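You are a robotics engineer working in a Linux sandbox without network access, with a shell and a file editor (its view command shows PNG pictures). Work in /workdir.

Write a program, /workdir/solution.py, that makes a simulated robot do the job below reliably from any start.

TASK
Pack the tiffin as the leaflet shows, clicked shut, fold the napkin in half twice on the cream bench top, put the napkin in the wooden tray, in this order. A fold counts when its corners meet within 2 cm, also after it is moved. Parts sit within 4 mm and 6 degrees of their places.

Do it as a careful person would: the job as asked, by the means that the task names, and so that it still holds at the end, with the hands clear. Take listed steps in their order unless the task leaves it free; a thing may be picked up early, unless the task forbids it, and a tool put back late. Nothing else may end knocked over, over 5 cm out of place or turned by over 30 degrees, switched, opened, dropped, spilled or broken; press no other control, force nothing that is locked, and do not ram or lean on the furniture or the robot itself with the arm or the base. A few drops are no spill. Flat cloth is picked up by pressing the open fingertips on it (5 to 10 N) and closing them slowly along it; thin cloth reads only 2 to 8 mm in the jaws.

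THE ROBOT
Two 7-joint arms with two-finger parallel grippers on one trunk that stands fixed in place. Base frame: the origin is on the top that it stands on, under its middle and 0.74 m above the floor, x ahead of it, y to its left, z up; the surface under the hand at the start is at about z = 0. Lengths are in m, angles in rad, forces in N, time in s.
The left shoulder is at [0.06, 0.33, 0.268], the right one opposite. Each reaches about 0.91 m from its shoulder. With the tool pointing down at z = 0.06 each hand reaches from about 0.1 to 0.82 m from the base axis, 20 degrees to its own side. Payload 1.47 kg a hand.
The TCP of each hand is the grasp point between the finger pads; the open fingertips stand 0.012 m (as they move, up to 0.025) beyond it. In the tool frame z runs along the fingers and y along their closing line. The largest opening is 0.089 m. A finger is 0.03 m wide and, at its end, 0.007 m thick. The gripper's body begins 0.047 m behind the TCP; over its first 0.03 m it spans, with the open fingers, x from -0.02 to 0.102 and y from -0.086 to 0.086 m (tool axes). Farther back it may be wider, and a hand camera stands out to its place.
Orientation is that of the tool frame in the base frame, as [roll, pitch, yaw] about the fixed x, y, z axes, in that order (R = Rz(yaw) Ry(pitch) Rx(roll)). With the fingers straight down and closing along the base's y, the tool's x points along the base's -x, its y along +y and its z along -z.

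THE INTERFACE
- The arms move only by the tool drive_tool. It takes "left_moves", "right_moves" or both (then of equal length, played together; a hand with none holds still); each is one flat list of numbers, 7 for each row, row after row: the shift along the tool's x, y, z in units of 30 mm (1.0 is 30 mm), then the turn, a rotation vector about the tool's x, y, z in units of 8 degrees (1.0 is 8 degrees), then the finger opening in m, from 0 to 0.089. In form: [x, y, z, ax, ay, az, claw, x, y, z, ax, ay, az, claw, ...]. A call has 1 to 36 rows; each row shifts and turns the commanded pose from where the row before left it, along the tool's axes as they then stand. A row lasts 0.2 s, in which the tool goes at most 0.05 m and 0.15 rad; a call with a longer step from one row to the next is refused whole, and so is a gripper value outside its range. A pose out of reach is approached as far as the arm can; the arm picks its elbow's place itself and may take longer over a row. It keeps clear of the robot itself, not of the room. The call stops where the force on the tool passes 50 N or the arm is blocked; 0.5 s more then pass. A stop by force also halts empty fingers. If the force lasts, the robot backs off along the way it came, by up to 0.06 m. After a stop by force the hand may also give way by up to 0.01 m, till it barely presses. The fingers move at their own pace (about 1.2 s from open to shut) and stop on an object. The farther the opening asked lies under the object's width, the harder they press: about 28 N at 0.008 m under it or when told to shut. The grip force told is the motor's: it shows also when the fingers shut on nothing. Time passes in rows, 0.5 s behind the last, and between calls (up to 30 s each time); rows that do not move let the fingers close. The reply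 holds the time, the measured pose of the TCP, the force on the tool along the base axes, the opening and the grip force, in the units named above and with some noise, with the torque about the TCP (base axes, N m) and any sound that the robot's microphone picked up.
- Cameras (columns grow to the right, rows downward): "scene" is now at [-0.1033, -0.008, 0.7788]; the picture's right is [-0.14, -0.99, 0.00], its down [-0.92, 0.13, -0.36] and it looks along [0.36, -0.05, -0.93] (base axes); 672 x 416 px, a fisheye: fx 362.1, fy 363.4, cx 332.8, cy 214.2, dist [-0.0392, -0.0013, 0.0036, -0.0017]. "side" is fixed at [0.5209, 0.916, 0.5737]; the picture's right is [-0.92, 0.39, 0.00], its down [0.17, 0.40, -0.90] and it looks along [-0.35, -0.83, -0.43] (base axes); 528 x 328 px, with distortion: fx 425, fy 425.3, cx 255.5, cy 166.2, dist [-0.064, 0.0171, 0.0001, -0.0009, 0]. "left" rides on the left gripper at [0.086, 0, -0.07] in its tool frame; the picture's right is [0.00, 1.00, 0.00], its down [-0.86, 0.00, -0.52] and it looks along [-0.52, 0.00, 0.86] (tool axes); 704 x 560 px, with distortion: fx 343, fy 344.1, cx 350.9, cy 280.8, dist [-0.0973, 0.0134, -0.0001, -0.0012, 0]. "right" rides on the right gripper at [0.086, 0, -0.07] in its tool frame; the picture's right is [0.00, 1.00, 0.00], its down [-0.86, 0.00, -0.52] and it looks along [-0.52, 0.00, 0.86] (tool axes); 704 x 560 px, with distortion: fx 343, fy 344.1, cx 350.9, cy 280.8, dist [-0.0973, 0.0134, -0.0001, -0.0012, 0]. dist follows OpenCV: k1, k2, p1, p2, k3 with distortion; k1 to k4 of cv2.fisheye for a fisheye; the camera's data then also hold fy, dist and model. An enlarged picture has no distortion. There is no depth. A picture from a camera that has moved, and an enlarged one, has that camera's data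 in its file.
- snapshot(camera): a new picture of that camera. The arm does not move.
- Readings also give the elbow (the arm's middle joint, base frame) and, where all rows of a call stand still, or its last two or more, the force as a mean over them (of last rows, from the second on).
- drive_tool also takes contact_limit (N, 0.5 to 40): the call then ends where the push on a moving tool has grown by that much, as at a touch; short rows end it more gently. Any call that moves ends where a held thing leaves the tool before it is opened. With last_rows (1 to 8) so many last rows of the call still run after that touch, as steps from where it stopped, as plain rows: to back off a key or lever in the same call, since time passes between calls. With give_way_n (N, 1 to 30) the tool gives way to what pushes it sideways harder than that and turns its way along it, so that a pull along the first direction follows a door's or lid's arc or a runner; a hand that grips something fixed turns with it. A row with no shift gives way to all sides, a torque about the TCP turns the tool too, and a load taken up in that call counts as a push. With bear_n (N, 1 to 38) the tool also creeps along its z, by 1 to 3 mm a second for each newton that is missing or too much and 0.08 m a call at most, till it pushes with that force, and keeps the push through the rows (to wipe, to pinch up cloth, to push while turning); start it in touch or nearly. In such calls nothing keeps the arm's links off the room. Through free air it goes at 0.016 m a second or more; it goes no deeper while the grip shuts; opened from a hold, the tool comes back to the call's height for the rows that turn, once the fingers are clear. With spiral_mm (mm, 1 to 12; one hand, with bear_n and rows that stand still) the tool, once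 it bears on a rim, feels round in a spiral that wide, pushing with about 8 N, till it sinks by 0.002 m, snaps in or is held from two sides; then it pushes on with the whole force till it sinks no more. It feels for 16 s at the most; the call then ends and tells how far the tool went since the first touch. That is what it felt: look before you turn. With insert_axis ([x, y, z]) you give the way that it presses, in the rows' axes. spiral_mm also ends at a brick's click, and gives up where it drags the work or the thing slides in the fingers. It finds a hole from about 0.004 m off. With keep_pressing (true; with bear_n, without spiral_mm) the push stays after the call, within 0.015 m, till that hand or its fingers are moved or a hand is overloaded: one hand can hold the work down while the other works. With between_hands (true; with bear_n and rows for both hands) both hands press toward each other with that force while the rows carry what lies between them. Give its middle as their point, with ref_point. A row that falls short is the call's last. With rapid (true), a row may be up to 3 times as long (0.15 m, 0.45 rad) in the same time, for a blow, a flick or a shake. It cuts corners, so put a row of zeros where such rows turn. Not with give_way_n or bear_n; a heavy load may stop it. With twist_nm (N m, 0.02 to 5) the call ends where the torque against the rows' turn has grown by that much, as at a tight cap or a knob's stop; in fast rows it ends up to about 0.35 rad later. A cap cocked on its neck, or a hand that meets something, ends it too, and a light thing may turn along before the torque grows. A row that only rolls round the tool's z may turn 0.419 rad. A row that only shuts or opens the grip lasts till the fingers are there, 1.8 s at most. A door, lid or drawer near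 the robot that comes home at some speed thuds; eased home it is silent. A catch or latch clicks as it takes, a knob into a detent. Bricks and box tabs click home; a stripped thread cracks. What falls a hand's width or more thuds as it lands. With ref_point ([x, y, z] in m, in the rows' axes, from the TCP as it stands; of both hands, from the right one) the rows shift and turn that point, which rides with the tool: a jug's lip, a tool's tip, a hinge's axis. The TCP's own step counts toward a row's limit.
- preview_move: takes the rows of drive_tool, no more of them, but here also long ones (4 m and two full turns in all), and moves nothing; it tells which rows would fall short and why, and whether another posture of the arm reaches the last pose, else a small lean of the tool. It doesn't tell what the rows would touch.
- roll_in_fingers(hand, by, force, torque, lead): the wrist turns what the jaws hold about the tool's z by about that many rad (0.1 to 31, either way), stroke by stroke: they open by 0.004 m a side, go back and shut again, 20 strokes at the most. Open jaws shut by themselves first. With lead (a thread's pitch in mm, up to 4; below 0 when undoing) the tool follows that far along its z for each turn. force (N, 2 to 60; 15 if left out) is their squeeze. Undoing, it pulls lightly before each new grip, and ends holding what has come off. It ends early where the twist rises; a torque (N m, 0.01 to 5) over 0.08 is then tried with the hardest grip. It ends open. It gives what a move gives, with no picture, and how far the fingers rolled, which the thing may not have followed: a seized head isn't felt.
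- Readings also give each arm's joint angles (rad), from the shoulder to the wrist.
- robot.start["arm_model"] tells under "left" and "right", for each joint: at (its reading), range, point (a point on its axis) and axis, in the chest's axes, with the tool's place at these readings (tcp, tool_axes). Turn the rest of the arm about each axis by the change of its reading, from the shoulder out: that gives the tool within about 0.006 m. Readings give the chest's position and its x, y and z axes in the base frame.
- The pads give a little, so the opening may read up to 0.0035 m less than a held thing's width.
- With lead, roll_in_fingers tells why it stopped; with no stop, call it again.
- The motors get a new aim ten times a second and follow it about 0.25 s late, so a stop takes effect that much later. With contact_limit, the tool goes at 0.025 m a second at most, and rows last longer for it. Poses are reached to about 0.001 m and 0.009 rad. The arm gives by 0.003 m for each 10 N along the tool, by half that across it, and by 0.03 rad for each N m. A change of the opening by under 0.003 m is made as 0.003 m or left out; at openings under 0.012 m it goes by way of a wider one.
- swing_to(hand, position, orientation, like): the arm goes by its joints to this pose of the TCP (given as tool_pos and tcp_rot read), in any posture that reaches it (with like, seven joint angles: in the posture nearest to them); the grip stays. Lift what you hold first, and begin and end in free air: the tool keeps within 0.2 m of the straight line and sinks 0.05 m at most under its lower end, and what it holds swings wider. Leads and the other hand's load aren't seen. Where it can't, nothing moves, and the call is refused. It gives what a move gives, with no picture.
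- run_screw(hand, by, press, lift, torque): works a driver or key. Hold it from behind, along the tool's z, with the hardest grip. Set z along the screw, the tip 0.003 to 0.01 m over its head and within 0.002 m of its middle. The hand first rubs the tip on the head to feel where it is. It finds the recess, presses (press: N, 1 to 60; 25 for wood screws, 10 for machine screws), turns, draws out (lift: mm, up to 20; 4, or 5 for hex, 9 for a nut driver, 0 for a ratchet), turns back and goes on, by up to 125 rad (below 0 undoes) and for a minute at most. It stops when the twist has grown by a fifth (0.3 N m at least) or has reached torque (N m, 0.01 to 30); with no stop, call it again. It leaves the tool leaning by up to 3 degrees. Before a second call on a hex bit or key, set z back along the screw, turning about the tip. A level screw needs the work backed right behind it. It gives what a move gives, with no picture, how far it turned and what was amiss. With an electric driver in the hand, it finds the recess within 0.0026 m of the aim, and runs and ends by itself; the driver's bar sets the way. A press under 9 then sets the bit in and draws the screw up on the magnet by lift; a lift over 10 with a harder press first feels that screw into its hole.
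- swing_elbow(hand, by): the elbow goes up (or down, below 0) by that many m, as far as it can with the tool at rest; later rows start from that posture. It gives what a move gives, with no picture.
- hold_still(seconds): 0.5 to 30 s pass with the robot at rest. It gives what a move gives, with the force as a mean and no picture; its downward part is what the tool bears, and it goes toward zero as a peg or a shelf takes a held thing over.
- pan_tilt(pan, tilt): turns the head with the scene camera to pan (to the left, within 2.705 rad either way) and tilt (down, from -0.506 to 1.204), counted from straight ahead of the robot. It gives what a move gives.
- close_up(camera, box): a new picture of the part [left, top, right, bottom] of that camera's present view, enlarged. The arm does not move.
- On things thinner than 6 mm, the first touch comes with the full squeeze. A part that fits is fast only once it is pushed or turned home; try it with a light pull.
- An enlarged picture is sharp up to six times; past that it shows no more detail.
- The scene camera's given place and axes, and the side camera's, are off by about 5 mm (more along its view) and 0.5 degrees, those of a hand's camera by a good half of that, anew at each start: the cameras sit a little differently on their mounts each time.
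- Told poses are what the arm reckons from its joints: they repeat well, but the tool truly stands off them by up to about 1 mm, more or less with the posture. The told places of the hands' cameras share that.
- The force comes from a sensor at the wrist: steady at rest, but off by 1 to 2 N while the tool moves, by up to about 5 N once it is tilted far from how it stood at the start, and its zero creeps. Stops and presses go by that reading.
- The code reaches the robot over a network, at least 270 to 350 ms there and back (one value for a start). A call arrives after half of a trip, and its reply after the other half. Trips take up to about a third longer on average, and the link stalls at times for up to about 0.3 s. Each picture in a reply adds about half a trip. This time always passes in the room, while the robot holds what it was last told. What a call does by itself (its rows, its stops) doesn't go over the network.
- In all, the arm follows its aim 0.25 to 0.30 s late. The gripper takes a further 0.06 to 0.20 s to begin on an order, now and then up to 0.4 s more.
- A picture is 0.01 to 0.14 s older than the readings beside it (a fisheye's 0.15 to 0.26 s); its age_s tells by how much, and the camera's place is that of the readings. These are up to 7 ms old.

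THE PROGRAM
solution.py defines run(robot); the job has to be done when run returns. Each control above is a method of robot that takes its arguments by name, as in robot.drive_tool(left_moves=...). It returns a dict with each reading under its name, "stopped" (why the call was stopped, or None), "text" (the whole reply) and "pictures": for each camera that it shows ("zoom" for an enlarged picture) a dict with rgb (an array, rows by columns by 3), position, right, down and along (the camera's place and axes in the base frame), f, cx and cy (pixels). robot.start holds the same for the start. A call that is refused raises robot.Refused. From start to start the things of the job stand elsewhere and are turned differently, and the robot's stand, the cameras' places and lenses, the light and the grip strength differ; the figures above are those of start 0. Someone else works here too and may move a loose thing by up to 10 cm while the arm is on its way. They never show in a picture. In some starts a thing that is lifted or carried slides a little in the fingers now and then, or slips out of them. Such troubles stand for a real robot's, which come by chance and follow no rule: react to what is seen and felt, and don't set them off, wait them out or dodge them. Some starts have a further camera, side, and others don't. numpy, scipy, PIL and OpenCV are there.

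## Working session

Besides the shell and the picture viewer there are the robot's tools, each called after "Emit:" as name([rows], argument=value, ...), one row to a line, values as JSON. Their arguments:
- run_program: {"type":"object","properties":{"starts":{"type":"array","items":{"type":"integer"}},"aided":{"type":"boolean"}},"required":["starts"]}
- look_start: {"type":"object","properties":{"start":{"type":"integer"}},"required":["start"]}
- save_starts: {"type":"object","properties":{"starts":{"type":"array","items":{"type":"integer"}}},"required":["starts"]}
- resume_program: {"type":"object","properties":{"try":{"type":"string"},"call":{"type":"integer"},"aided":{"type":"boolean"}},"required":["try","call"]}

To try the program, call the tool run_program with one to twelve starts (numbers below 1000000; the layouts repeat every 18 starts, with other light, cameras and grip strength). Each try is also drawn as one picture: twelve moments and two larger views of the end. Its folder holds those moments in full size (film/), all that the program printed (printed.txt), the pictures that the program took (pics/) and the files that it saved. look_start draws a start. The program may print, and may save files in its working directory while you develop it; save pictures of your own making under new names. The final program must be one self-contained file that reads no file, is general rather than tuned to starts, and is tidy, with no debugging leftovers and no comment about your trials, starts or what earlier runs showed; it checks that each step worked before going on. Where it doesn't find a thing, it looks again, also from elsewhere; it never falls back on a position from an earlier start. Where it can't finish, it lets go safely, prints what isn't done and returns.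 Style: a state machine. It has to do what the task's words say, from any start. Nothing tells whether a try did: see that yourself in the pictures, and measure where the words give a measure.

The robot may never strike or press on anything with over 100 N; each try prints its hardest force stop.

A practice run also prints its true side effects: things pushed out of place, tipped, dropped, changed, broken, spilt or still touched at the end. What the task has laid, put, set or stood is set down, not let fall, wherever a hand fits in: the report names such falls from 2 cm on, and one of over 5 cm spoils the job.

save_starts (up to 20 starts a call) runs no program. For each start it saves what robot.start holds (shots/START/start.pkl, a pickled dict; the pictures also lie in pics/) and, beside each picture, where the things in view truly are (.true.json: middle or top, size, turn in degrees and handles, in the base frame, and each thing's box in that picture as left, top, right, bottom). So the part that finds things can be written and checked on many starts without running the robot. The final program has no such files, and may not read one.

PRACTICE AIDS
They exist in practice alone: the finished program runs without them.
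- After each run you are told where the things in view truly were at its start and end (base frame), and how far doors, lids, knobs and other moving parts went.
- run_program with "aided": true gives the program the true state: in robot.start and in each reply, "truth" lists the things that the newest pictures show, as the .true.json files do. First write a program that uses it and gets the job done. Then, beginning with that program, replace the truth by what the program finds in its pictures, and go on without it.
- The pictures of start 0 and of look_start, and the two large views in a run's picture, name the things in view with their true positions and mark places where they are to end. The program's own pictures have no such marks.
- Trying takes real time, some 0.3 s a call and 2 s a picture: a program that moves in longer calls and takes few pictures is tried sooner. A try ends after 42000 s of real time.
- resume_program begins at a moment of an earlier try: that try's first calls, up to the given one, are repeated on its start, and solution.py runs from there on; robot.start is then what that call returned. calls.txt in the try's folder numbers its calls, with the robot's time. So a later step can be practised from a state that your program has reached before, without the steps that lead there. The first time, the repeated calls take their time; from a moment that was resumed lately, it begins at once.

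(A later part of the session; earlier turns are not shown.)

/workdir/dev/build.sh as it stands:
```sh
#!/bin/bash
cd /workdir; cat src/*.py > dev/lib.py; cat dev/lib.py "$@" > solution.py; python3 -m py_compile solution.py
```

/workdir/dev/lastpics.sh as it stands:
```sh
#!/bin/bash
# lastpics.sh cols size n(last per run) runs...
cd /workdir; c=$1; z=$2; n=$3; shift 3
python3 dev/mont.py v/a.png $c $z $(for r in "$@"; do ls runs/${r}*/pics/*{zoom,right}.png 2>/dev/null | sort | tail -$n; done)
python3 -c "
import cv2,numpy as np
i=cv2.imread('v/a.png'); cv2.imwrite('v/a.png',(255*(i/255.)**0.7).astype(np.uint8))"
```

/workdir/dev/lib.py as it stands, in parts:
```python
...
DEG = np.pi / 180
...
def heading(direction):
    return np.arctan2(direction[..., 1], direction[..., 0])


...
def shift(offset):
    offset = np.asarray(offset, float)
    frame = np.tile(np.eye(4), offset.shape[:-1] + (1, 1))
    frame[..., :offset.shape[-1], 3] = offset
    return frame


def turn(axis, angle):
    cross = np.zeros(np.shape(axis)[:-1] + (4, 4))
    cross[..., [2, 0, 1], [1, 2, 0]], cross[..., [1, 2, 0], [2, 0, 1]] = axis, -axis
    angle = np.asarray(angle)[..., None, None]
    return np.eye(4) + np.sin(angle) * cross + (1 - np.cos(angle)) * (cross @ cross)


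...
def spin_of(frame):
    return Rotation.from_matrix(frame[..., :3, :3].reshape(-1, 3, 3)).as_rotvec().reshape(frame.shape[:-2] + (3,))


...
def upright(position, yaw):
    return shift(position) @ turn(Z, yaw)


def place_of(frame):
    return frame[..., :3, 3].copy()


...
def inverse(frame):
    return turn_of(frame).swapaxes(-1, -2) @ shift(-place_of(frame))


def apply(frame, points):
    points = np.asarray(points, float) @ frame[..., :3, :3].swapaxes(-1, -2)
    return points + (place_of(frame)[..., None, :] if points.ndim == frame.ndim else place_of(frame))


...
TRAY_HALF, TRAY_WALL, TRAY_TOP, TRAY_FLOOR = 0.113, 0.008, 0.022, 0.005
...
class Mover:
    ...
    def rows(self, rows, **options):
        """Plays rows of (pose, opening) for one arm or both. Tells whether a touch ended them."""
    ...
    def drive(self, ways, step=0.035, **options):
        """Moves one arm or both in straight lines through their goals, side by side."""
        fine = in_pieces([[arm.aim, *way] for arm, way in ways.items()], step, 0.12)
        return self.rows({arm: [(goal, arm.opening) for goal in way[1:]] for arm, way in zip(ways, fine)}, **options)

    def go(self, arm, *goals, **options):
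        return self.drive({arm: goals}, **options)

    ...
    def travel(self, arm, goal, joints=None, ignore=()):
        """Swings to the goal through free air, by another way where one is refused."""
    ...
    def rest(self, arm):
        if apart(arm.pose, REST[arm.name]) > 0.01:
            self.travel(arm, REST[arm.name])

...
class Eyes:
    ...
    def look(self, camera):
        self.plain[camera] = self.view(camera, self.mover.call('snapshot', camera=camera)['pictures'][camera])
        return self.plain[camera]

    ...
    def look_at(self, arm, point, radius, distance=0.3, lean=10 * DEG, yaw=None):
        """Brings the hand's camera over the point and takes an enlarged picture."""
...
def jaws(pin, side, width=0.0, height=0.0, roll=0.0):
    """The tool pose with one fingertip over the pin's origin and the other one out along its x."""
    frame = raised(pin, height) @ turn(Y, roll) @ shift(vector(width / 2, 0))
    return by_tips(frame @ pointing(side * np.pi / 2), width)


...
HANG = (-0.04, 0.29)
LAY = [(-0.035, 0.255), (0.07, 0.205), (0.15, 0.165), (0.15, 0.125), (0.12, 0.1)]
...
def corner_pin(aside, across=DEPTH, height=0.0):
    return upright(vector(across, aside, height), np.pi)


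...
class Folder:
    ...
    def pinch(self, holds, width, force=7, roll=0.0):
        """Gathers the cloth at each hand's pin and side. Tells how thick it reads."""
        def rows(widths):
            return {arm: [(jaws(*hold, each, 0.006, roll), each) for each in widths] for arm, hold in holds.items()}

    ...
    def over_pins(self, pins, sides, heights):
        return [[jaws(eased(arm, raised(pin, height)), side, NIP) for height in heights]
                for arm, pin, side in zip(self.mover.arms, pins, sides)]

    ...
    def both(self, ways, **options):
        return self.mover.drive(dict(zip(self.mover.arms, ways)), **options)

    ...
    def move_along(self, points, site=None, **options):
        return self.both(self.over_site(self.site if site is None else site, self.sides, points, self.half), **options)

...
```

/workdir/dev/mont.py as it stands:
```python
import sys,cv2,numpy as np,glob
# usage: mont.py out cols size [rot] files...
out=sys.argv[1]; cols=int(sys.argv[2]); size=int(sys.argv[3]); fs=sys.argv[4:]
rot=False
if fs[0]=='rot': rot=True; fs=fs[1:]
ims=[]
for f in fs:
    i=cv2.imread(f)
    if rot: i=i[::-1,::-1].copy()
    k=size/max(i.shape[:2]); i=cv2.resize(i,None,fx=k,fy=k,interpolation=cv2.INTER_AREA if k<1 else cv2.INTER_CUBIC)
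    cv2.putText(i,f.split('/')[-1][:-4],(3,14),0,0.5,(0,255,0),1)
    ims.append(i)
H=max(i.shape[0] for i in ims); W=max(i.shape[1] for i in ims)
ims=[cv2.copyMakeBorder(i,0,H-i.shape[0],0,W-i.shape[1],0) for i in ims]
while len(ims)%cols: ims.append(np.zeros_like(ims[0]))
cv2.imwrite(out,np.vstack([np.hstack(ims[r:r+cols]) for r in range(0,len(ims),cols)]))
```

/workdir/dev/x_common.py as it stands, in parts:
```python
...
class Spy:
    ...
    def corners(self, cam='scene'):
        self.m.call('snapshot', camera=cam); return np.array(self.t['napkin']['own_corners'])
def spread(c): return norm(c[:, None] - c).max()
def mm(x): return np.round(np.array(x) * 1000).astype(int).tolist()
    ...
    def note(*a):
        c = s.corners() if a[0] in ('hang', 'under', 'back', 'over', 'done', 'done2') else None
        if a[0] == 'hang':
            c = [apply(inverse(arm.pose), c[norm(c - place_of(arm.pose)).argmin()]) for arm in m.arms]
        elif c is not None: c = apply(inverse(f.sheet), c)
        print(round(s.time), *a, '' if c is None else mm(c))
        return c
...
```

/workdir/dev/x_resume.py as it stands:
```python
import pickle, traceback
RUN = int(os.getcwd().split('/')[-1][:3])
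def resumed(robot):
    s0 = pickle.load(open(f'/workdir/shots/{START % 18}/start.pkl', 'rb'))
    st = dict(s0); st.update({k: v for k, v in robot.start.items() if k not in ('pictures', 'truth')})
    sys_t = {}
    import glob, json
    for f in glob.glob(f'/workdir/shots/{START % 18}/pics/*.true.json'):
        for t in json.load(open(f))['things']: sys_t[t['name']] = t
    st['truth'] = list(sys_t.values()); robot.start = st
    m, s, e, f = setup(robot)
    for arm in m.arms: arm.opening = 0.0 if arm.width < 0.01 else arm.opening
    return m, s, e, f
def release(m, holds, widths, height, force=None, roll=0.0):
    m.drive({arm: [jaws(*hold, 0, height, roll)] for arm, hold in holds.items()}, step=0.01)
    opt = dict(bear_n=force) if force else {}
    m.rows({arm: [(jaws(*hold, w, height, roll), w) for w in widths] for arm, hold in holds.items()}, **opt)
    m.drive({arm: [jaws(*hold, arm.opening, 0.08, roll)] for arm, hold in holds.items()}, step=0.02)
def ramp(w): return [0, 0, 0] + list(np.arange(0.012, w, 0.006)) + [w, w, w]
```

Emit:
resume_program(try="023_start17", call=32, aided=true)

```text
start 17: the program ran to its end; ended at 164 s after 33 calls; force stops 0; side effects: none; picture: runs/032_start17/film.png
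truly, at the start (base frame, m): tiffin carrier middle [0.309, 0.25, 0.077], turned -102.0 degrees; yellow tin middle [0.417, 0.585, 0.029], turned -90.0 degrees; green tin middle [0.417, 0.465, 0.029], turned -90.0 degrees; red tin middle [0.307, 0.613, 0.029], turned 103.0 degrees; pickle pot middle [0.21, 0.622, 0.022], turned -90.0 degrees; steel cover middle [0.307, 0.505, 0.022], turned -91.0 degrees; tiffin spoon middle [0.159, 0.62, 0.066], turned -90.0 degrees; salt pot middle [0.206, 0.509, 0.027], turned -4.0 degrees; pickle lid middle [0.295, 0.403, 0.016], turned 152.0 degrees; carrying handle middle [0.098, 0.454, 0.012], turned -44.0 degrees; salt lid middle [0.21, 0.427, 0.016], turned 90.0 degrees; napkin middle [0.306, 0.07, 0.015], its own corners [[0.288, 0.019, 0.001], [0.206, 0.072, 0.03], [0.262, 0.203, 0.031], [0.458, 0.036, 0.003]], 39% lying open; cream bench top top [0.282, 0.175, 0.0], turned 90.0 degrees; napkin tray top [0.264, -0.183, 0.005], turned -85.0 degrees; leaflet middle [0.555, 0.062, 0.133], turned -91.0 degrees; wooden tray middle [0.264, -0.183, 0.011], turned -85.0 degrees
truly, at the end (base frame, m): tiffin carrier middle [0.309, 0.25, 0.077], turned -102.0 degrees; yellow tin middle [0.417, 0.585, 0.029], turned -90.0 degrees; green tin middle [0.417, 0.465, 0.029], turned -90.0 degrees; red tin middle [0.307, 0.613, 0.029], turned 103.0 degrees; pickle pot middle [0.21, 0.622, 0.022], turned -90.0 degrees; steel cover middle [0.307, 0.505, 0.022], turned -91.0 degrees; tiffin spoon middle [0.159, 0.62, 0.066], turned -90.0 degrees; salt pot middle [0.206, 0.509, 0.027], turned -4.0 degrees; pickle lid middle [0.295, 0.403, 0.016], turned 152.0 degrees; carrying handle middle [0.098, 0.454, 0.012], turned -44.0 degrees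; salt lid middle [0.21, 0.427, 0.016], turned 90.0 degrees; napkin middle [0.422, 0.075, 0.013], its own corners [[0.357, 0.069, 0.001], [0.349, 0.101, 0.013], [0.365, -0.052, 0.004], [0.35, 0.115, 0.008]], 22% lying open; cream bench top top [0.282, 0.175, 0.0], turned 90.0 degrees; napkin tray top [0.264, -0.183, 0.005], turned -85.0 degrees; leaflet middle [0.604, 0.075, 0.133], turned -90.0 degrees; yellow chopping board middle [0.302, 0.525, 0.023], turned -90.0 degrees
{'depth': 0.024, 'nip': 0.034, 'roll': 4, 'land': [(0.06, 0.07), (0.024, 0.035), (0.024, 0.008)], 'r1': (0.034, 0.006, None, 0)}
[0.    0.002]
103 hang [[-284, 1, 38], [-15, -2, 42]]
116 back [[48, 131, 18], [-16, -65, 1], [8, -38, 4], [-12, 27, 18]]
124 done [[49, 138, 12], [-16, -65, 1], [8, -38, 3], [-12, 26, 20]]
w 0.0088
150 over [[53, 125, 6], [8, -75, 3], [11, -46, 4], [5, 7, 52]]
154 over [[61, 25, 45], [41, -38, 68], [170, -27, 2], [48, 8, 67]]
EXC ['  File "solution.py", line 1283, in run'] a move fell short (out of reach)
```

Emit:
resume_program(try="023_start17", call=32, aided=true)

```text
start 17: the program ran to its end; ended at 99 s after 5 calls; force stops 0; side effects: napkin is still touched; picture: runs/033_start17/film.png
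truly, at the start (base frame, m): tiffin carrier middle [0.309, 0.25, 0.077], turned -102.0 degrees; yellow tin middle [0.417, 0.585, 0.029], turned -90.0 degrees; green tin middle [0.417, 0.465, 0.029], turned -90.0 degrees; red tin middle [0.307, 0.613, 0.029], turned 103.0 degrees; pickle pot middle [0.21, 0.622, 0.022], turned -90.0 degrees; steel cover middle [0.307, 0.505, 0.022], turned -91.0 degrees; tiffin spoon middle [0.159, 0.62, 0.066], turned -90.0 degrees; salt pot middle [0.206, 0.509, 0.027], turned -4.0 degrees; pickle lid middle [0.295, 0.403, 0.016], turned 152.0 degrees; carrying handle middle [0.098, 0.454, 0.012], turned -44.0 degrees; salt lid middle [0.21, 0.427, 0.016], turned 90.0 degrees; napkin middle [0.306, 0.07, 0.015], its own corners [[0.288, 0.019, 0.001], [0.206, 0.072, 0.03], [0.262, 0.203, 0.031], [0.458, 0.036, 0.003]], 39% lying open; cream bench top top [0.282, 0.175, 0.0], turned 90.0 degrees; napkin tray top [0.264, -0.183, 0.005], turned -85.0 degrees; leaflet middle [0.555, 0.062, 0.133], turned -91.0 degrees; wooden tray middle [0.264, -0.183, 0.011], turned -85.0 degrees
truly, at the end (base frame, m): tiffin carrier middle [0.309, 0.25, 0.077], turned -102.0 degrees; yellow tin middle [0.417, 0.585, 0.029], turned -90.0 degrees; green tin middle [0.417, 0.465, 0.029], turned -90.0 degrees; red tin middle [0.307, 0.613, 0.029], turned 103.0 degrees; pickle pot middle [0.21, 0.622, 0.022], turned -90.0 degrees; steel cover middle [0.307, 0.505, 0.022], turned -91.0 degrees; tiffin spoon middle [0.159, 0.62, 0.066], turned -90.0 degrees; salt pot middle [0.206, 0.509, 0.027], turned -4.0 degrees; pickle lid middle [0.295, 0.403, 0.016], turned 152.0 degrees; carrying handle middle [0.098, 0.454, 0.012], turned -44.0 degrees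; salt lid middle [0.21, 0.427, 0.016], turned 90.0 degrees; napkin middle [0.281, -0.009, 0.006], its own corners [[0.438, 0.077, 0.001], [0.14, 0.106, 0.001], [0.131, 0.002, 0.001], [0.424, -0.032, 0.013]], 54% lying open; cream bench top top [0.282, 0.175, 0.0], turned 90.0 degrees; napkin tray top [0.264, -0.183, 0.005], turned -85.0 degrees; leaflet middle [0.555, 0.062, 0.133], turned -91.0 degrees; wooden tray middle [0.264, -0.183, 0.011], turned -85.0 degrees
{'depth': 0.016, 'nip': 0.026, 'roll': 4, 'land': [(0.07, 0.065), (0.03, 0.03), (0.016, 0.008)], 'r1': (0.03, 0.006, None, 0)}
EXC ['  File "solution.py", line 1270, in run'] it slipped out of the fingers
```

Emit:
resume_program(try="023_start17", call=32, aided=true)

```text
start 17: the program ran to its end; ended at 116 s after 11 calls; force stops 1, the hardest at 54 N; side effects: napkin is still touched; picture: runs/034_start17/film.png
truly, at the start (base frame, m): tiffin carrier middle [0.309, 0.25, 0.077], turned -102.0 degrees; yellow tin middle [0.417, 0.585, 0.029], turned -90.0 degrees; green tin middle [0.417, 0.465, 0.029], turned -90.0 degrees; red tin middle [0.307, 0.613, 0.029], turned 103.0 degrees; pickle pot middle [0.21, 0.622, 0.022], turned -90.0 degrees; steel cover middle [0.307, 0.505, 0.022], turned -91.0 degrees; tiffin spoon middle [0.159, 0.62, 0.066], turned -90.0 degrees; salt pot middle [0.206, 0.509, 0.027], turned -4.0 degrees; pickle lid middle [0.295, 0.403, 0.016], turned 152.0 degrees; carrying handle middle [0.098, 0.454, 0.012], turned -44.0 degrees; salt lid middle [0.21, 0.427, 0.016], turned 90.0 degrees; napkin middle [0.306, 0.07, 0.015], its own corners [[0.288, 0.019, 0.001], [0.206, 0.072, 0.03], [0.262, 0.203, 0.031], [0.458, 0.036, 0.003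]], 39% lying open; cream bench top top [0.282, 0.175, 0.0], turned 90.0 degrees; napkin tray top [0.264, -0.183, 0.005], turned -85.0 degrees; leaflet middle [0.555, 0.062, 0.133], turned -91.0 degrees; wooden tray middle [0.264, -0.183, 0.011], turned -85.0 degrees
truly, at the end (base frame, m): tiffin carrier middle [0.309, 0.25, 0.077], turned -102.0 degrees; yellow tin middle [0.417, 0.585, 0.029], turned -90.0 degrees; green tin middle [0.417, 0.465, 0.029], turned -90.0 degrees; red tin middle [0.307, 0.613, 0.029], turned 103.0 degrees; pickle pot middle [0.21, 0.622, 0.022], turned -90.0 degrees; steel cover middle [0.307, 0.505, 0.022], turned -91.0 degrees; tiffin spoon middle [0.159, 0.62, 0.066], turned -90.0 degrees; salt pot middle [0.206, 0.509, 0.027], turned -4.0 degrees; pickle lid middle [0.295, 0.403, 0.016], turned 152.0 degrees; carrying handle middle [0.098, 0.454, 0.012], turned -44.0 degrees; salt lid middle [0.21, 0.427, 0.016], turned 90.0 degrees; napkin middle [0.417, 0.09, 0.017], its own corners [[0.521, 0.144, 0.035], [0.354, 0.151, 0.023], [0.341, 0.084, 0.002], [0.406, 0.153, 0.02]], 19% lying open; cream bench top top [0.282, 0.175, 0.0], turned 90.0 degrees; napkin tray top [0.264, -0.183, 0.005], turned -85.0 degrees; leaflet middle [0.6, 0.075, 0.133], turned -91.0 degrees; wooden tray middle [0.264, -0.183, 0.011], turned -85.0 degrees
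{'depth': 0.034, 'nip': 0.03, 'roll': 0, 'land': [(0.06, 0.075), (0.02, 0.045), (0.02, 0.03), (0.034, 0.006)], 'r1': (0.032, 0.005, 5, 0)}
[0.    0.002]
104 hang [[-285, -2, 25], [-19, -1, 26]]
EXC ['  File "solution.py", line 1277, in run'] a move fell short (stopped in row 22 (right hand): the force on the tool passed its limit at 54 N (the readings are from after the stop); the commanded pose is now the measured one)
```

```bash
cd /workdir && dev/lastpics.sh 6 250 2 032 033 034
```

```text
(no output)
```

View /workdir/v/a.png

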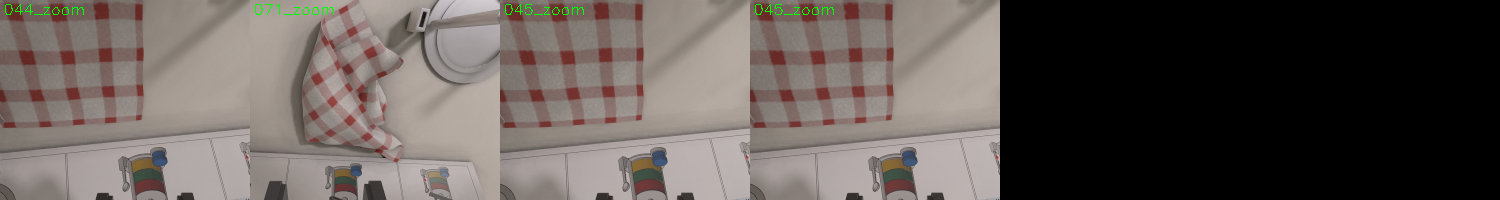

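```bash
cd /workdir
tail -7 runs/033_start17/calls.txt | tr '\n' ';'; ls runs/033_start17/film runs/033_start17/pics | tr '\n' ' '; python3 dev/mont.py v/a.png 2 600 runs/033_start17/film/11_*.png runs/034_start17/film/10_*.png
```

```text
31 88.9 s close_up;32 89.7 s close_up;33 90.3 s snapshot;34 92.0 s drive_tool;35 94.8 s drive_tool;36 97.5 s drive_tool;37 98.9 s drive_tool;runs/033_start17/film: 00_89s.png 01_89s.png 02_90s.png 03_90s.png 04_90s.png 05_90s.png 06_98s.png 07_98s.png 08_98s.png 09_98s.png 10_99s.png 11_99s.png  runs/033_start17/pics: 045_zoom.json 045_zoom.png 046_scene.json 046_scene.png 
```

View /workdir/v/a.png

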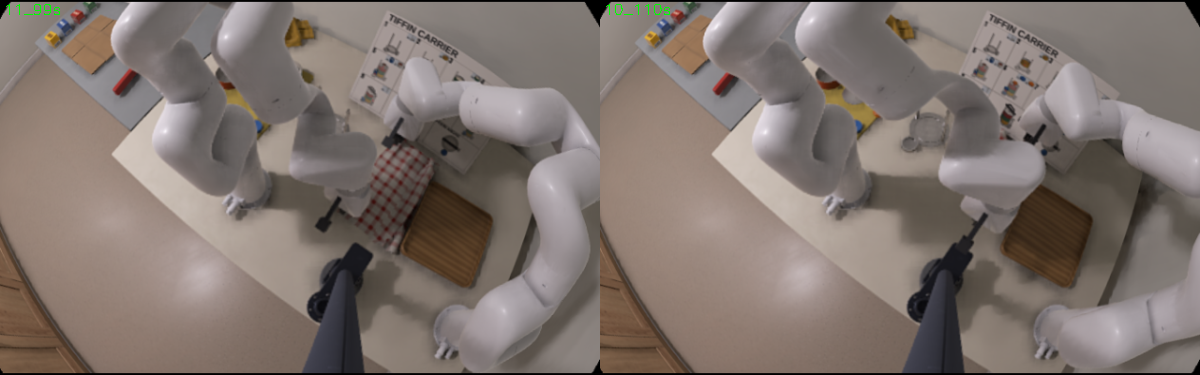

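```bash
cd /workdir && cat > dev/e_dbg.py <<'EOF'
def run(robot):
  try:
    print([k for k in robot.start if 'pos' in k])
    m, s, e, f = resumed(robot)
    K = s.corners(); a, b = K[1] * [1, 1, 0], K[0] * [1, 1, 0]; print(mm(K))
    held = upright((a + b) / 2, heading(b - a) - np.pi / 2); f.sides = (1, 1)
    pins = [held @ corner_pin(end * 0.133, 0.034) for end in (-1, 1)]
    call = m.call
    def loud(c, **k):
        r = call(c, **k); print([(mm(place_of(x.pose)), x.force.round(1).tolist(), x.width) for x in m.arms], r['stopped'], [l for l in r['text'].splitlines() if not l.startswith(('left_', 'right_', 'chest', 'head ', 'time'))][:2]); return r
    m.call = loud
    print([mm(place_of(x.aim)) for x in m.arms], mm(place_of(np.array(pins))))
    f.pinch(dict(zip(m.arms, zip(pins, f.sides))), 0.03, 7)
  except Exception as x: print('EXC', x)
EOF
dev/build.sh dev/x_common.py dev/x_resume.py dev/e_dbg.py
```

```text
(no output)
```

Emit:
resume_program(try="023_start17", call=32, aided=true)

```text
start 17: the program ran to its end; ended at 98 s after 4 calls; force stops 0; side effects: napkin is still touched; picture: runs/035_start17/film.png
truly, at the start (base frame, m): tiffin carrier middle [0.309, 0.25, 0.077], turned -102.0 degrees; yellow tin middle [0.417, 0.585, 0.029], turned -90.0 degrees; green tin middle [0.417, 0.465, 0.029], turned -90.0 degrees; red tin middle [0.307, 0.613, 0.029], turned 103.0 degrees; pickle pot middle [0.21, 0.622, 0.022], turned -90.0 degrees; steel cover middle [0.307, 0.505, 0.022], turned -91.0 degrees; tiffin spoon middle [0.159, 0.62, 0.066], turned -90.0 degrees; salt pot middle [0.206, 0.509, 0.027], turned -4.0 degrees; pickle lid middle [0.295, 0.403, 0.016], turned 152.0 degrees; carrying handle middle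 [0.098, 0.454, 0.012], turned -44.0 degrees; salt lid middle [0.21, 0.427, 0.016], turned 90.0 degrees; napkin middle [0.306, 0.07, 0.015], its own corners [[0.288, 0.019, 0.001], [0.206, 0.072, 0.03], [0.262, 0.203, 0.031], [0.458, 0.036, 0.003]], 39% lying open; cream bench top top [0.282, 0.175, 0.0], turned 90.0 degrees; napkin tray top [0.264, -0.183, 0.005], turned -85.0 degrees; leaflet middle [0.555, 0.062, 0.133], turned -91.0 degrees; wooden tray middle [0.264, -0.183, 0.011], turned -85.0 degrees
truly, at the end (base frame, m): tiffin carrier middle [0.309, 0.25, 0.077], turned -102.0 degrees; yellow tin middle [0.417, 0.585, 0.029], turned -90.0 degrees; green tin middle [0.417, 0.465, 0.029], turned -90.0 degrees; red tin middle [0.307, 0.613, 0.029], turned 103.0 degrees; pickle pot middle [0.21, 0.622, 0.022], turned -90.0 degrees; steel cover middle [0.307, 0.505, 0.022], turned -91.0 degrees; tiffin spoon middle [0.159, 0.62, 0.066], turned -90.0 degrees; salt pot middle [0.206, 0.509, 0.027], turned -4.0 degrees; pickle lid middle [0.295, 0.403, 0.016], turned 152.0 degrees; carrying handle middle [0.098, 0.454, 0.012], turned -44.0 degrees; salt lid middle [0.21, 0.427, 0.016], turned 90.0 degrees; napkin middle [0.28, -0.01, 0.006], its own corners [[0.438, 0.056, 0.002], [0.143, 0.1, 0.001], [0.131, 0.002, 0.001], [0.425, -0.03, 0.013]], 50% lying open; cream bench top top [0.282, 0.175, 0.0], turned 90.0 degrees; napkin tray top [0.264, -0.183, 0.005], turned -85.0 degrees; leaflet middle [0.555, 0.062, 0.133], turned -91.0 degrees; wooden tray middle [0.264, -0.183, 0.011], turned -85.0 degrees
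['left_tool_pos', 'right_tool_pos', 'chest position']
[[439, 93, 1], [139, 107, 1], [131, 2, 1], [424, -32, 13]]
[[157, 84, 165], [410, 69, 167]] [[155, 72, 0], [420, 60, 0]]
[([156, 87, 31], [0.1, 0.1, 0.1], 0.0304), ([421, 76, 31], [0.2, 0.1, 0.0], 0.0304)] None ["left joints allow a turn about the tool's z of: [1.92, -4.887]", "right joints allow a turn about the tool's z of: [5.934, -1.396]"]
[([155, 72, 26], [0.0, 1.4, 7.5], 0.0012), ([421, 64, 26], [0.1, 1.7, 7.4], 0.0024)] None ["left joints allow a turn about the tool's z of: [1.222, -5.411]", "right joints allow a turn about the tool's z of: [5.934, -1.396]"]
[([154, 74, 30], [0.1, -0.1, 0.0], 0.0), ([419, 57, 28], [0.0, 0.0, 0.0], 0.0024)] None ["left joints allow a turn about the tool's z of: [1.222, -5.585]", "right joints allow a turn about the tool's z of: [5.934, -1.396]"]
```

```bash
cd /workdir && cat > dev/e_dbg.py <<'EOF'
def run(robot):
  try:
    m, s, e, f = resumed(robot); arm = m.left
    K = s.corners(); a, b = K[1] * [1, 1, 0], K[0] * [1, 1, 0]
    held = upright((a + b) / 2, heading(b - a) - np.pi / 2); pin = held @ corner_pin(-0.133, 0.034)
    def pic():
        r = m.call('close_up', camera='left', box=[272, 280, 432, 440]); t = m.call('hold_still', seconds=0.5)
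        print(mm(place_of(arm.pose)), (spin_of(inverse(jaws(pin, 1)) @ arm.pose) / DEG).round(1), arm.force, t['left_torque'], arm.width, mm(s.corners()[1]))
    m.go(arm, jaws(pin, 1, 0.03, 0.03), jaws(pin, 1, 0.03, 0.006), step=0.015); pic()
    for ws in ([0.03] * 4, [0.03, 0.025, 0.02, 0.02], [0.02, 0.012, 0.012], [0.012, 0, 0, 0]):
        m.rows({arm: [(jaws(pin, 1, w, 0.001 if ws[-1] < 0.03 else 0.006), w) for w in ws]}, bear_n=7, keep_pressing=True); pic()
  except Exception as x: print('EXC', x)
EOF
dev/build.sh dev/x_common.py dev/x_resume.py dev/e_dbg.py
```

```text
(no output)
```

Emit:
resume_program(try="023_start17", call=32, aided=true)

```text
start 17: the program ran to its end; ended at 113 s after 21 calls; force stops 0; side effects: napkin is still touched; picture: runs/036_start17/film.png
truly, at the start (base frame, m): tiffin carrier middle [0.309, 0.25, 0.077], turned -102.0 degrees; yellow tin middle [0.417, 0.585, 0.029], turned -90.0 degrees; green tin middle [0.417, 0.465, 0.029], turned -90.0 degrees; red tin middle [0.307, 0.613, 0.029], turned 103.0 degrees; pickle pot middle [0.21, 0.622, 0.022], turned -90.0 degrees; steel cover middle [0.307, 0.505, 0.022], turned -91.0 degrees; tiffin spoon middle [0.159, 0.62, 0.066], turned -90.0 degrees; salt pot middle [0.206, 0.509, 0.027], turned -4.0 degrees; pickle lid middle [0.295, 0.403, 0.016], turned 152.0 degrees; carrying handle middle [0.098, 0.454, 0.012], turned -44.0 degrees; salt lid middle [0.21, 0.427, 0.016], turned 90.0 degrees; napkin middle [0.306, 0.07, 0.015], its own corners [[0.288, 0.019, 0.001], [0.206, 0.072, 0.03], [0.262, 0.203, 0.031], [0.458, 0.036, 0.003]], 39% lying open; cream bench top top [0.282, 0.175, 0.0], turned 90.0 degrees; napkin tray top [0.264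, -0.183, 0.005], turned -85.0 degrees; leaflet middle [0.555, 0.062, 0.133], turned -91.0 degrees; wooden tray middle [0.264, -0.183, 0.011], turned -85.0 degrees
truly, at the end (base frame, m): tiffin carrier middle [0.309, 0.25, 0.077], turned -102.0 degrees; yellow tin middle [0.417, 0.585, 0.029], turned -90.0 degrees; green tin middle [0.417, 0.465, 0.029], turned -90.0 degrees; red tin middle [0.307, 0.613, 0.029], turned 103.0 degrees; pickle pot middle [0.21, 0.622, 0.022], turned -90.0 degrees; steel cover middle [0.307, 0.505, 0.022], turned -91.0 degrees; tiffin spoon middle [0.159, 0.62, 0.066], turned -90.0 degrees; salt pot middle [0.206, 0.509, 0.027], turned -4.0 degrees; pickle lid middle [0.295, 0.403, 0.016], turned 152.0 degrees; carrying handle middle [0.098, 0.454, 0.012], turned -44.0 degrees; salt lid middle [0.21, 0.427, 0.016], turned 90.0 degrees; napkin middle [0.275, -0.007, 0.005], its own corners [[0.429, 0.103, 0.001], [0.141, 0.084, 0.001], [0.126, 0.002, 0.001], [0.421, -0.029, 0.012]], 53% lying open; cream bench top top [0.282, 0.175, 0.0], turned 90.0 degrees; napkin tray top [0.264, -0.183, 0.005], turned -85.0 degrees; leaflet middle [0.555, 0.062, 0.133], turned -91.0 degrees; wooden tray middle [0.264, -0.183, 0.011], turned -85.0 degrees
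[156, 88, 31] [ 0.1 -0.1 -0. ] [0.2 0.  0.1] [-0.01, 0.02, 0.0] 0.0304 [139, 107, 1]
[156, 86, 26] [ 0.1 -0.2 -0. ] [0.2 1.5 8.8] [0.05, 0.02, -0.02] 0.0304 [140, 105, 0]
[155, 83, 26] [ 0.1  0.2 -0.2] [ 0.7 -0.6  4.6] [-0.05, 0.04, 0.01] 0.0196 [139, 97, 0]
[155, 78, 26] [ 0.3 -0.3 -0.1] [-1.1 -0.1  9.2] [0.0, 0.07, -0.01] 0.0095 [138, 88, 0]
[154, 73, 26] [-0.   0.  -0.2] [0.6 0.3 5.2] [0.02, -0.06, -0.01] 0.002 [140, 84, 1]
```

```bash
cd /workdir && dev/lastpics.sh 5 280 5 036
```

```text
(no output)
```

View /workdir/v/a.png

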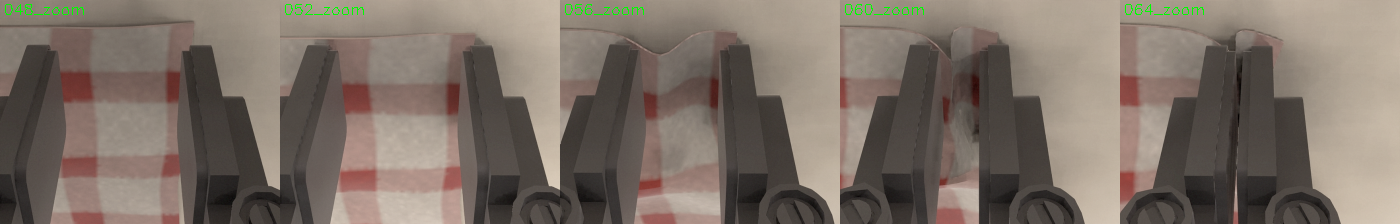

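```bash
cd /workdir
cat > dev/e_d.py <<'EOF'
V = [dict(mode='C', depth=0.036, nip=0.028, c=(0.035, 0.05, 2)), dict(mode='M', depth=0.036, nip=0.028, c=(0.03, 0.045, 3))]
def pinch(m, holds, nip, force=7, roll=0.0, keep=1.0):
    """keep=1: pin finger stays; keep=0: both fingers move"""
    def at(hold, w, z): return jaws(hold[0] @ shift((1 - keep) * (nip - w) / 2 * X), hold[1], w, z, roll)
    m.rows({arm: [(arm.aim, nip)] * 2 for arm in holds})
    m.drive({arm: [at(h, nip, 0.03), at(h, nip, 0.006)] for arm, h in holds.items()}, step=0.015)
    ws = [nip] * 8 + [*np.linspace(nip, 0.012, int(nip / 0.004))[1:], 0, 0, 0]
    m.rows({arm: [(at(h, w, 0.006), w) for w in ws] for arm, h in holds.items()}, bear_n=force)
    m.rows({arm: [(at(h, 0, 0.008), 0)] * 3 for arm, h in holds.items()})
    print('w', [arm.width for arm in holds], end=' ')
def trail(m, arm, frame, side, points, **k):
    m.go(arm, *[jaws(frame @ shift((s, 0, z)), side, 0, 0, r * DEG) for s, z, r in points], step=0.015, **k)
def let_go(m, arms):
    m.rows({arm: [(arm.aim, 0.035)] * 4 for arm in arms}); m.drive({arm: [arm.aim @ shift((0, 0, -0.06))] for arm in arms})
def run(robot):
  try:
    v = V[RUN % len(V)]; print(v)
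    m, s, e, f = resumed(robot); depth, nip = v['depth'], v['nip']
    K = s.corners(); a, b = K[1] * [1, 1, 0], K[0] * [1, 1, 0]
    held = upright((a + b) / 2, heading(b - a) - np.pi / 2); f.sides = (1, 1); f.site = upright((0.285, 0.135), -np.pi / 2)
    pins = [held @ corner_pin(end * 0.13, depth) for end in (-1, 1)]
    holds = lambda frame, x: {arm: (frame @ corner_pin(end * 0.13, x), 1) for arm, end in zip(m.arms, (-1, 1))}
    pinch(m, holds(held, depth), nip)
    if min(arm.width for arm in m.arms) < 0.001: return
    f.both(f.over_pins(pins, f.sides, [0.22]), step=0.03); f.half = 0.131
    f.move_along([HANG], step=0.03); f.note('hang')
    if v['mode'] == 'C':
        f.move_along([HANG, *LAY], step=0.015)
        K = s.corners(); a, b = K[2] * [1, 1, 0], K[3] * [1, 1, 0]
        f.sheet = upright((a + b) / 2, heading(b - a) - np.pi / 2)
        f.move_along([(0.06, 0.07), (0.03, 0.04), (0.03, 0.025), (depth, 0.006)], f.sheet, step=0.012); f.note('back')
        release(m, holds(f.sheet, depth), [0] * 5 + ramp(0.03), 0.005, 5)
    else:
        f.sheet = f.site
        f.move_along([(0.16, 0.29), (0.17, 0.19), (0.15, 0.15), (0.05, 0.03), (depth, 0.008)], step=0.015)
        let_go(m, m.arms); f.move_along([(0.1, 0.12)]); f.note('back'); e.look('right')
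        pinch(m, holds(f.sheet, 0.15 + 0.014), 0.028, keep=0)
        f.move_along([(0.15, 0.19), (-0.06, 0.19)], step=0.02); f.note('back')
        f.move_along([(-0.04, 0.155), (0.125, 0.025), (0.14, 0.01)], step=0.012)
        let_go(m, m.arms); f.move_along([(0.14, 0.14)])
    f.move_along([HANG]); K = f.note('done')
    a, b = apply(f.sheet, [K[1:3].mean(0), K[[0, 3]].mean(0)]) * [1, 1, 0]; f.sheet = upright((a + b) / 2, heading(b - a) - np.pi / 2)
    m.rest(m.left); arm = m.right
    e.look_at(arm, apply(f.sheet, 0.075 * X), 0.17, 0.36)
    mid = f.sheet @ upright((0.07, 0), np.pi / 2); side = -1
    m.travel(arm, jaws(mid, side, 0.05, 0.1))
    pinch(m, {arm: (mid @ shift(-0.0225 * X), side)}, 0.045, keep=0); f.note('over')
    trail(m, arm, mid, side, [(0, 0.18, 0)]); f.note('over')
    trail(m, arm, mid, side, [(-0.08, 0.18, 0), (-0.07, 0.155, 0), (0.09, 0.02, 15), (0.1, 0.01, 15)])
    let_go(m, [arm]); K = f.note('done2'); print('spread', mm(spread(K)))
    e.look_at(arm, apply(mid, 0.04 * X), 0.13)
    depth, nip, roll = v['c']
    pin = mid @ shift((K[:, 1].mean() + 0.142 - depth, 0)); m.travel(arm, jaws(pin, side, nip, 0.1))
    pinch(m, {arm: (pin, side)}, nip, 8, roll * DEG); f.note('over')
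    trail(m, arm, pin, side, [(-0.02, 0.07, 0), (-0.06, 0.19, 0)]); f.note('over')
    tray = m.room.tray @ turn(Z, np.pi / 2) @ shift(TRAY_FLOOR * Z)
    trail(m, arm, tray, side, [(-0.12, 0.19, 0)]); trail(m, arm, tray, side, [(-0.11, 0.135, 0), (0.025, 0.02, 15), (0.035, 0.01, 15)])
    let_go(m, [arm]); K = f.note('done2'); print('spread', mm(spread(K)))
    e.look_at(arm, place_of(m.room.tray), 0.14)
  except Exception as x: print('EXC', [l for l in traceback.format_exc().splitlines() if 'in run' in l], x)
EOF
dev/build.sh dev/x_common.py dev/x_resume.py dev/e_d.py
```

```text
(no output)
```

Emit:
resume_program(try="023_start17", call=32, aided=true)

```text
start 17: the program ran to its end; ended at 160 s after 29 calls; force stops 0; side effects: none; picture: runs/037_start17/film.png
truly, at the start (base frame, m): tiffin carrier middle [0.309, 0.25, 0.077], turned -102.0 degrees; yellow tin middle [0.417, 0.585, 0.029], turned -90.0 degrees; green tin middle [0.417, 0.465, 0.029], turned -90.0 degrees; red tin middle [0.307, 0.613, 0.029], turned 103.0 degrees; pickle pot middle [0.21, 0.622, 0.022], turned -90.0 degrees; steel cover middle [0.307, 0.505, 0.022], turned -91.0 degrees; tiffin spoon middle [0.159, 0.62, 0.066], turned -90.0 degrees; salt pot middle [0.206, 0.509, 0.027], turned -4.0 degrees; pickle lid middle [0.295, 0.403, 0.016], turned 152.0 degrees; carrying handle middle [0.098, 0.454, 0.012], turned -44.0 degrees; salt lid middle [0.21, 0.427, 0.016], turned 90.0 degrees; napkin middle [0.306, 0.07, 0.015], its own corners [[0.288, 0.019, 0.001], [0.206, 0.072, 0.03], [0.262, 0.203, 0.031], [0.458, 0.036, 0.003]], 39% lying open; cream bench top top [0.282, 0.175, 0.0], turned 90.0 degrees; napkin tray top [0.264, -0.183, 0.005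], turned -85.0 degrees; leaflet middle [0.555, 0.062, 0.133], turned -91.0 degrees; wooden tray middle [0.264, -0.183, 0.011], turned -85.0 degrees
truly, at the end (base frame, m): tiffin carrier middle [0.309, 0.25, 0.077], turned -102.0 degrees; yellow tin middle [0.417, 0.585, 0.029], turned -90.0 degrees; green tin middle [0.417, 0.465, 0.029], turned -90.0 degrees; red tin middle [0.307, 0.613, 0.029], turned 103.0 degrees; pickle pot middle [0.21, 0.622, 0.022], turned -90.0 degrees; steel cover middle [0.307, 0.505, 0.022], turned -91.0 degrees; tiffin spoon middle [0.159, 0.62, 0.066], turned -90.0 degrees; salt pot middle [0.206, 0.509, 0.027], turned -4.0 degrees; pickle lid middle [0.295, 0.403, 0.016], turned 152.0 degrees; carrying handle middle [0.098, 0.454, 0.012], turned -44.0 degrees; salt lid middle [0.21, 0.427, 0.016], turned 90.0 degrees; napkin middle [0.198, 0.079, 0.013], its own corners [[0.331, 0.133, 0.006], [0.104, 0.097, 0.002], [0.129, 0.079, 0.001], [0.203, -0.014, 0.001]], 30% lying open; cream bench top top [0.282, 0.175, 0.0], turned 90.0 degrees; napkin tray top [0.264, -0.183, 0.005], turned -85.0 degrees; leaflet middle [0.555, 0.062, 0.133], turned -91.0 degrees; yellow chopping board middle [0.302, 0.525, 0.023], turned -90.0 degrees
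{'mode': 'M', 'depth': 0.036, 'nip': 0.028, 'c': (0.03, 0.045, 3)}
w [0.0012, 0.002] 104 hang [[10, 11, 46], [-18, 0, 39]]
119 back [[28, 157, 5], [8, -142, 3], [168, -137, 1], [191, 160, 1]]
w [0.002, 0.0009] 140 back [[7, 53, 6], [-118, -147, 64], [-114, -148, 64], [108, -93, 1]]
154 done [[2, 46, 6], [38, -181, 2], [56, -156, 1], [149, -82, 1]]
EXC ['  File "solution.py", line 1288, in run'] the camera cannot get there
```

Emit:
resume_program(try="023_start17", call=32, aided=true)

```text
start 17: the program ran to its end; ended at 189 s after 44 calls; force stops 0; side effects: napkin is still touched; picture: runs/038_start17/film.png
truly, at the start (base frame, m): tiffin carrier middle [0.309, 0.25, 0.077], turned -102.0 degrees; yellow tin middle [0.417, 0.585, 0.029], turned -90.0 degrees; green tin middle [0.417, 0.465, 0.029], turned -90.0 degrees; red tin middle [0.307, 0.613, 0.029], turned 103.0 degrees; pickle pot middle [0.21, 0.622, 0.022], turned -90.0 degrees; steel cover middle [0.307, 0.505, 0.022], turned -91.0 degrees; tiffin spoon middle [0.159, 0.62, 0.066], turned -90.0 degrees; salt pot middle [0.206, 0.509, 0.027], turned -4.0 degrees; pickle lid middle [0.295, 0.403, 0.016], turned 152.0 degrees; carrying handle middle [0.098, 0.454, 0.012], turned -44.0 degrees; salt lid middle [0.21, 0.427, 0.016], turned 90.0 degrees; napkin middle [0.306, 0.07, 0.015], its own corners [[0.288, 0.019, 0.001], [0.206, 0.072, 0.03], [0.262, 0.203, 0.031], [0.458, 0.036, 0.003]], 39% lying open; cream bench top top [0.282, 0.175, 0.0], turned 90.0 degrees; napkin tray top [0.264, -0.183, 0.005], turned -85.0 degrees; leaflet middle [0.555, 0.062, 0.133], turned -91.0 degrees; wooden tray middle [0.264, -0.183, 0.011], turned -85.0 degrees
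truly, at the end (base frame, m): tiffin carrier middle [0.309, 0.25, 0.077], turned -102.0 degrees; yellow tin middle [0.417, 0.585, 0.029], turned -90.0 degrees; green tin middle [0.417, 0.465, 0.029], turned -90.0 degrees; red tin middle [0.307, 0.613, 0.029], turned 103.0 degrees; pickle pot middle [0.21, 0.622, 0.022], turned -90.0 degrees; steel cover middle [0.307, 0.505, 0.022], turned -91.0 degrees; tiffin spoon middle [0.159, 0.62, 0.066], turned -90.0 degrees; salt pot middle [0.206, 0.509, 0.027], turned -4.0 degrees; pickle lid middle [0.295, 0.403, 0.016], turned 152.0 degrees; carrying handle middle [0.098, 0.454, 0.012], turned -44.0 degrees; salt lid middle [0.21, 0.427, 0.016], turned 90.0 degrees; napkin middle [0.22, -0.072, 0.119], its own corners [[0.226, -0.007, 0.051], [0.216, -0.032, 0.065], [0.162, -0.076, 0.023], [0.21, -0.14, 0.008]], 13% lying open; cream bench top top [0.282, 0.175, 0.0], turned 90.0 degrees; napkin tray top [0.264, -0.183, 0.005], turned -85.0 degrees; wooden tray middle [0.264, -0.183, 0.011], turned -85.0 degrees; leaflet middle [0.555, 0.062, 0.133], turned -91.0 degrees
{'mode': 'C', 'depth': 0.036, 'nip': 0.028, 'c': (0.035, 0.05, 2)}
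w [0.002, 0.002] 105 hang [[11, 13, 45], [-18, -1, 39]]
116 back [[43, 152, 2], [13, -146, 3], [6, -154, 1], [1, 153, 1]]
126 done [[34, 153, 1], [3, -145, 3], [2, -155, 1], [-2, 152, 1]]
w [0.0095] 153 over [[12, 139, 2], [-1, -131, 3], [-1, -141, 1], [-20, 136, 1]]
156 over [[43, 23, 30], [15, -40, 48], [67, -79, 1], [64, 69, 1]]
166 done2 [[11, -26, 1], [9, -35, 7], [92, -121, 1], [99, 45, 1]]
spread 166
w [0.0024] 181 over [[8, -31, 1], [13, -32, 13], [92, -121, 1], [103, 46, 1]]
185 over [[25, 12, 50], [52, 1, 63], [124, -52, 1], [167, -3, 9]]
EXC ['  File "solution.py", line 1301, in run'] a move fell short (stopped in row 12 (right hand): the arm was blocked (forearm on something outside); the commanded pose is now the measured one)
```

```bash
cd /workdir && dev/lastpics.sh 4 280 4 037 038
```

```text
(no output)
```

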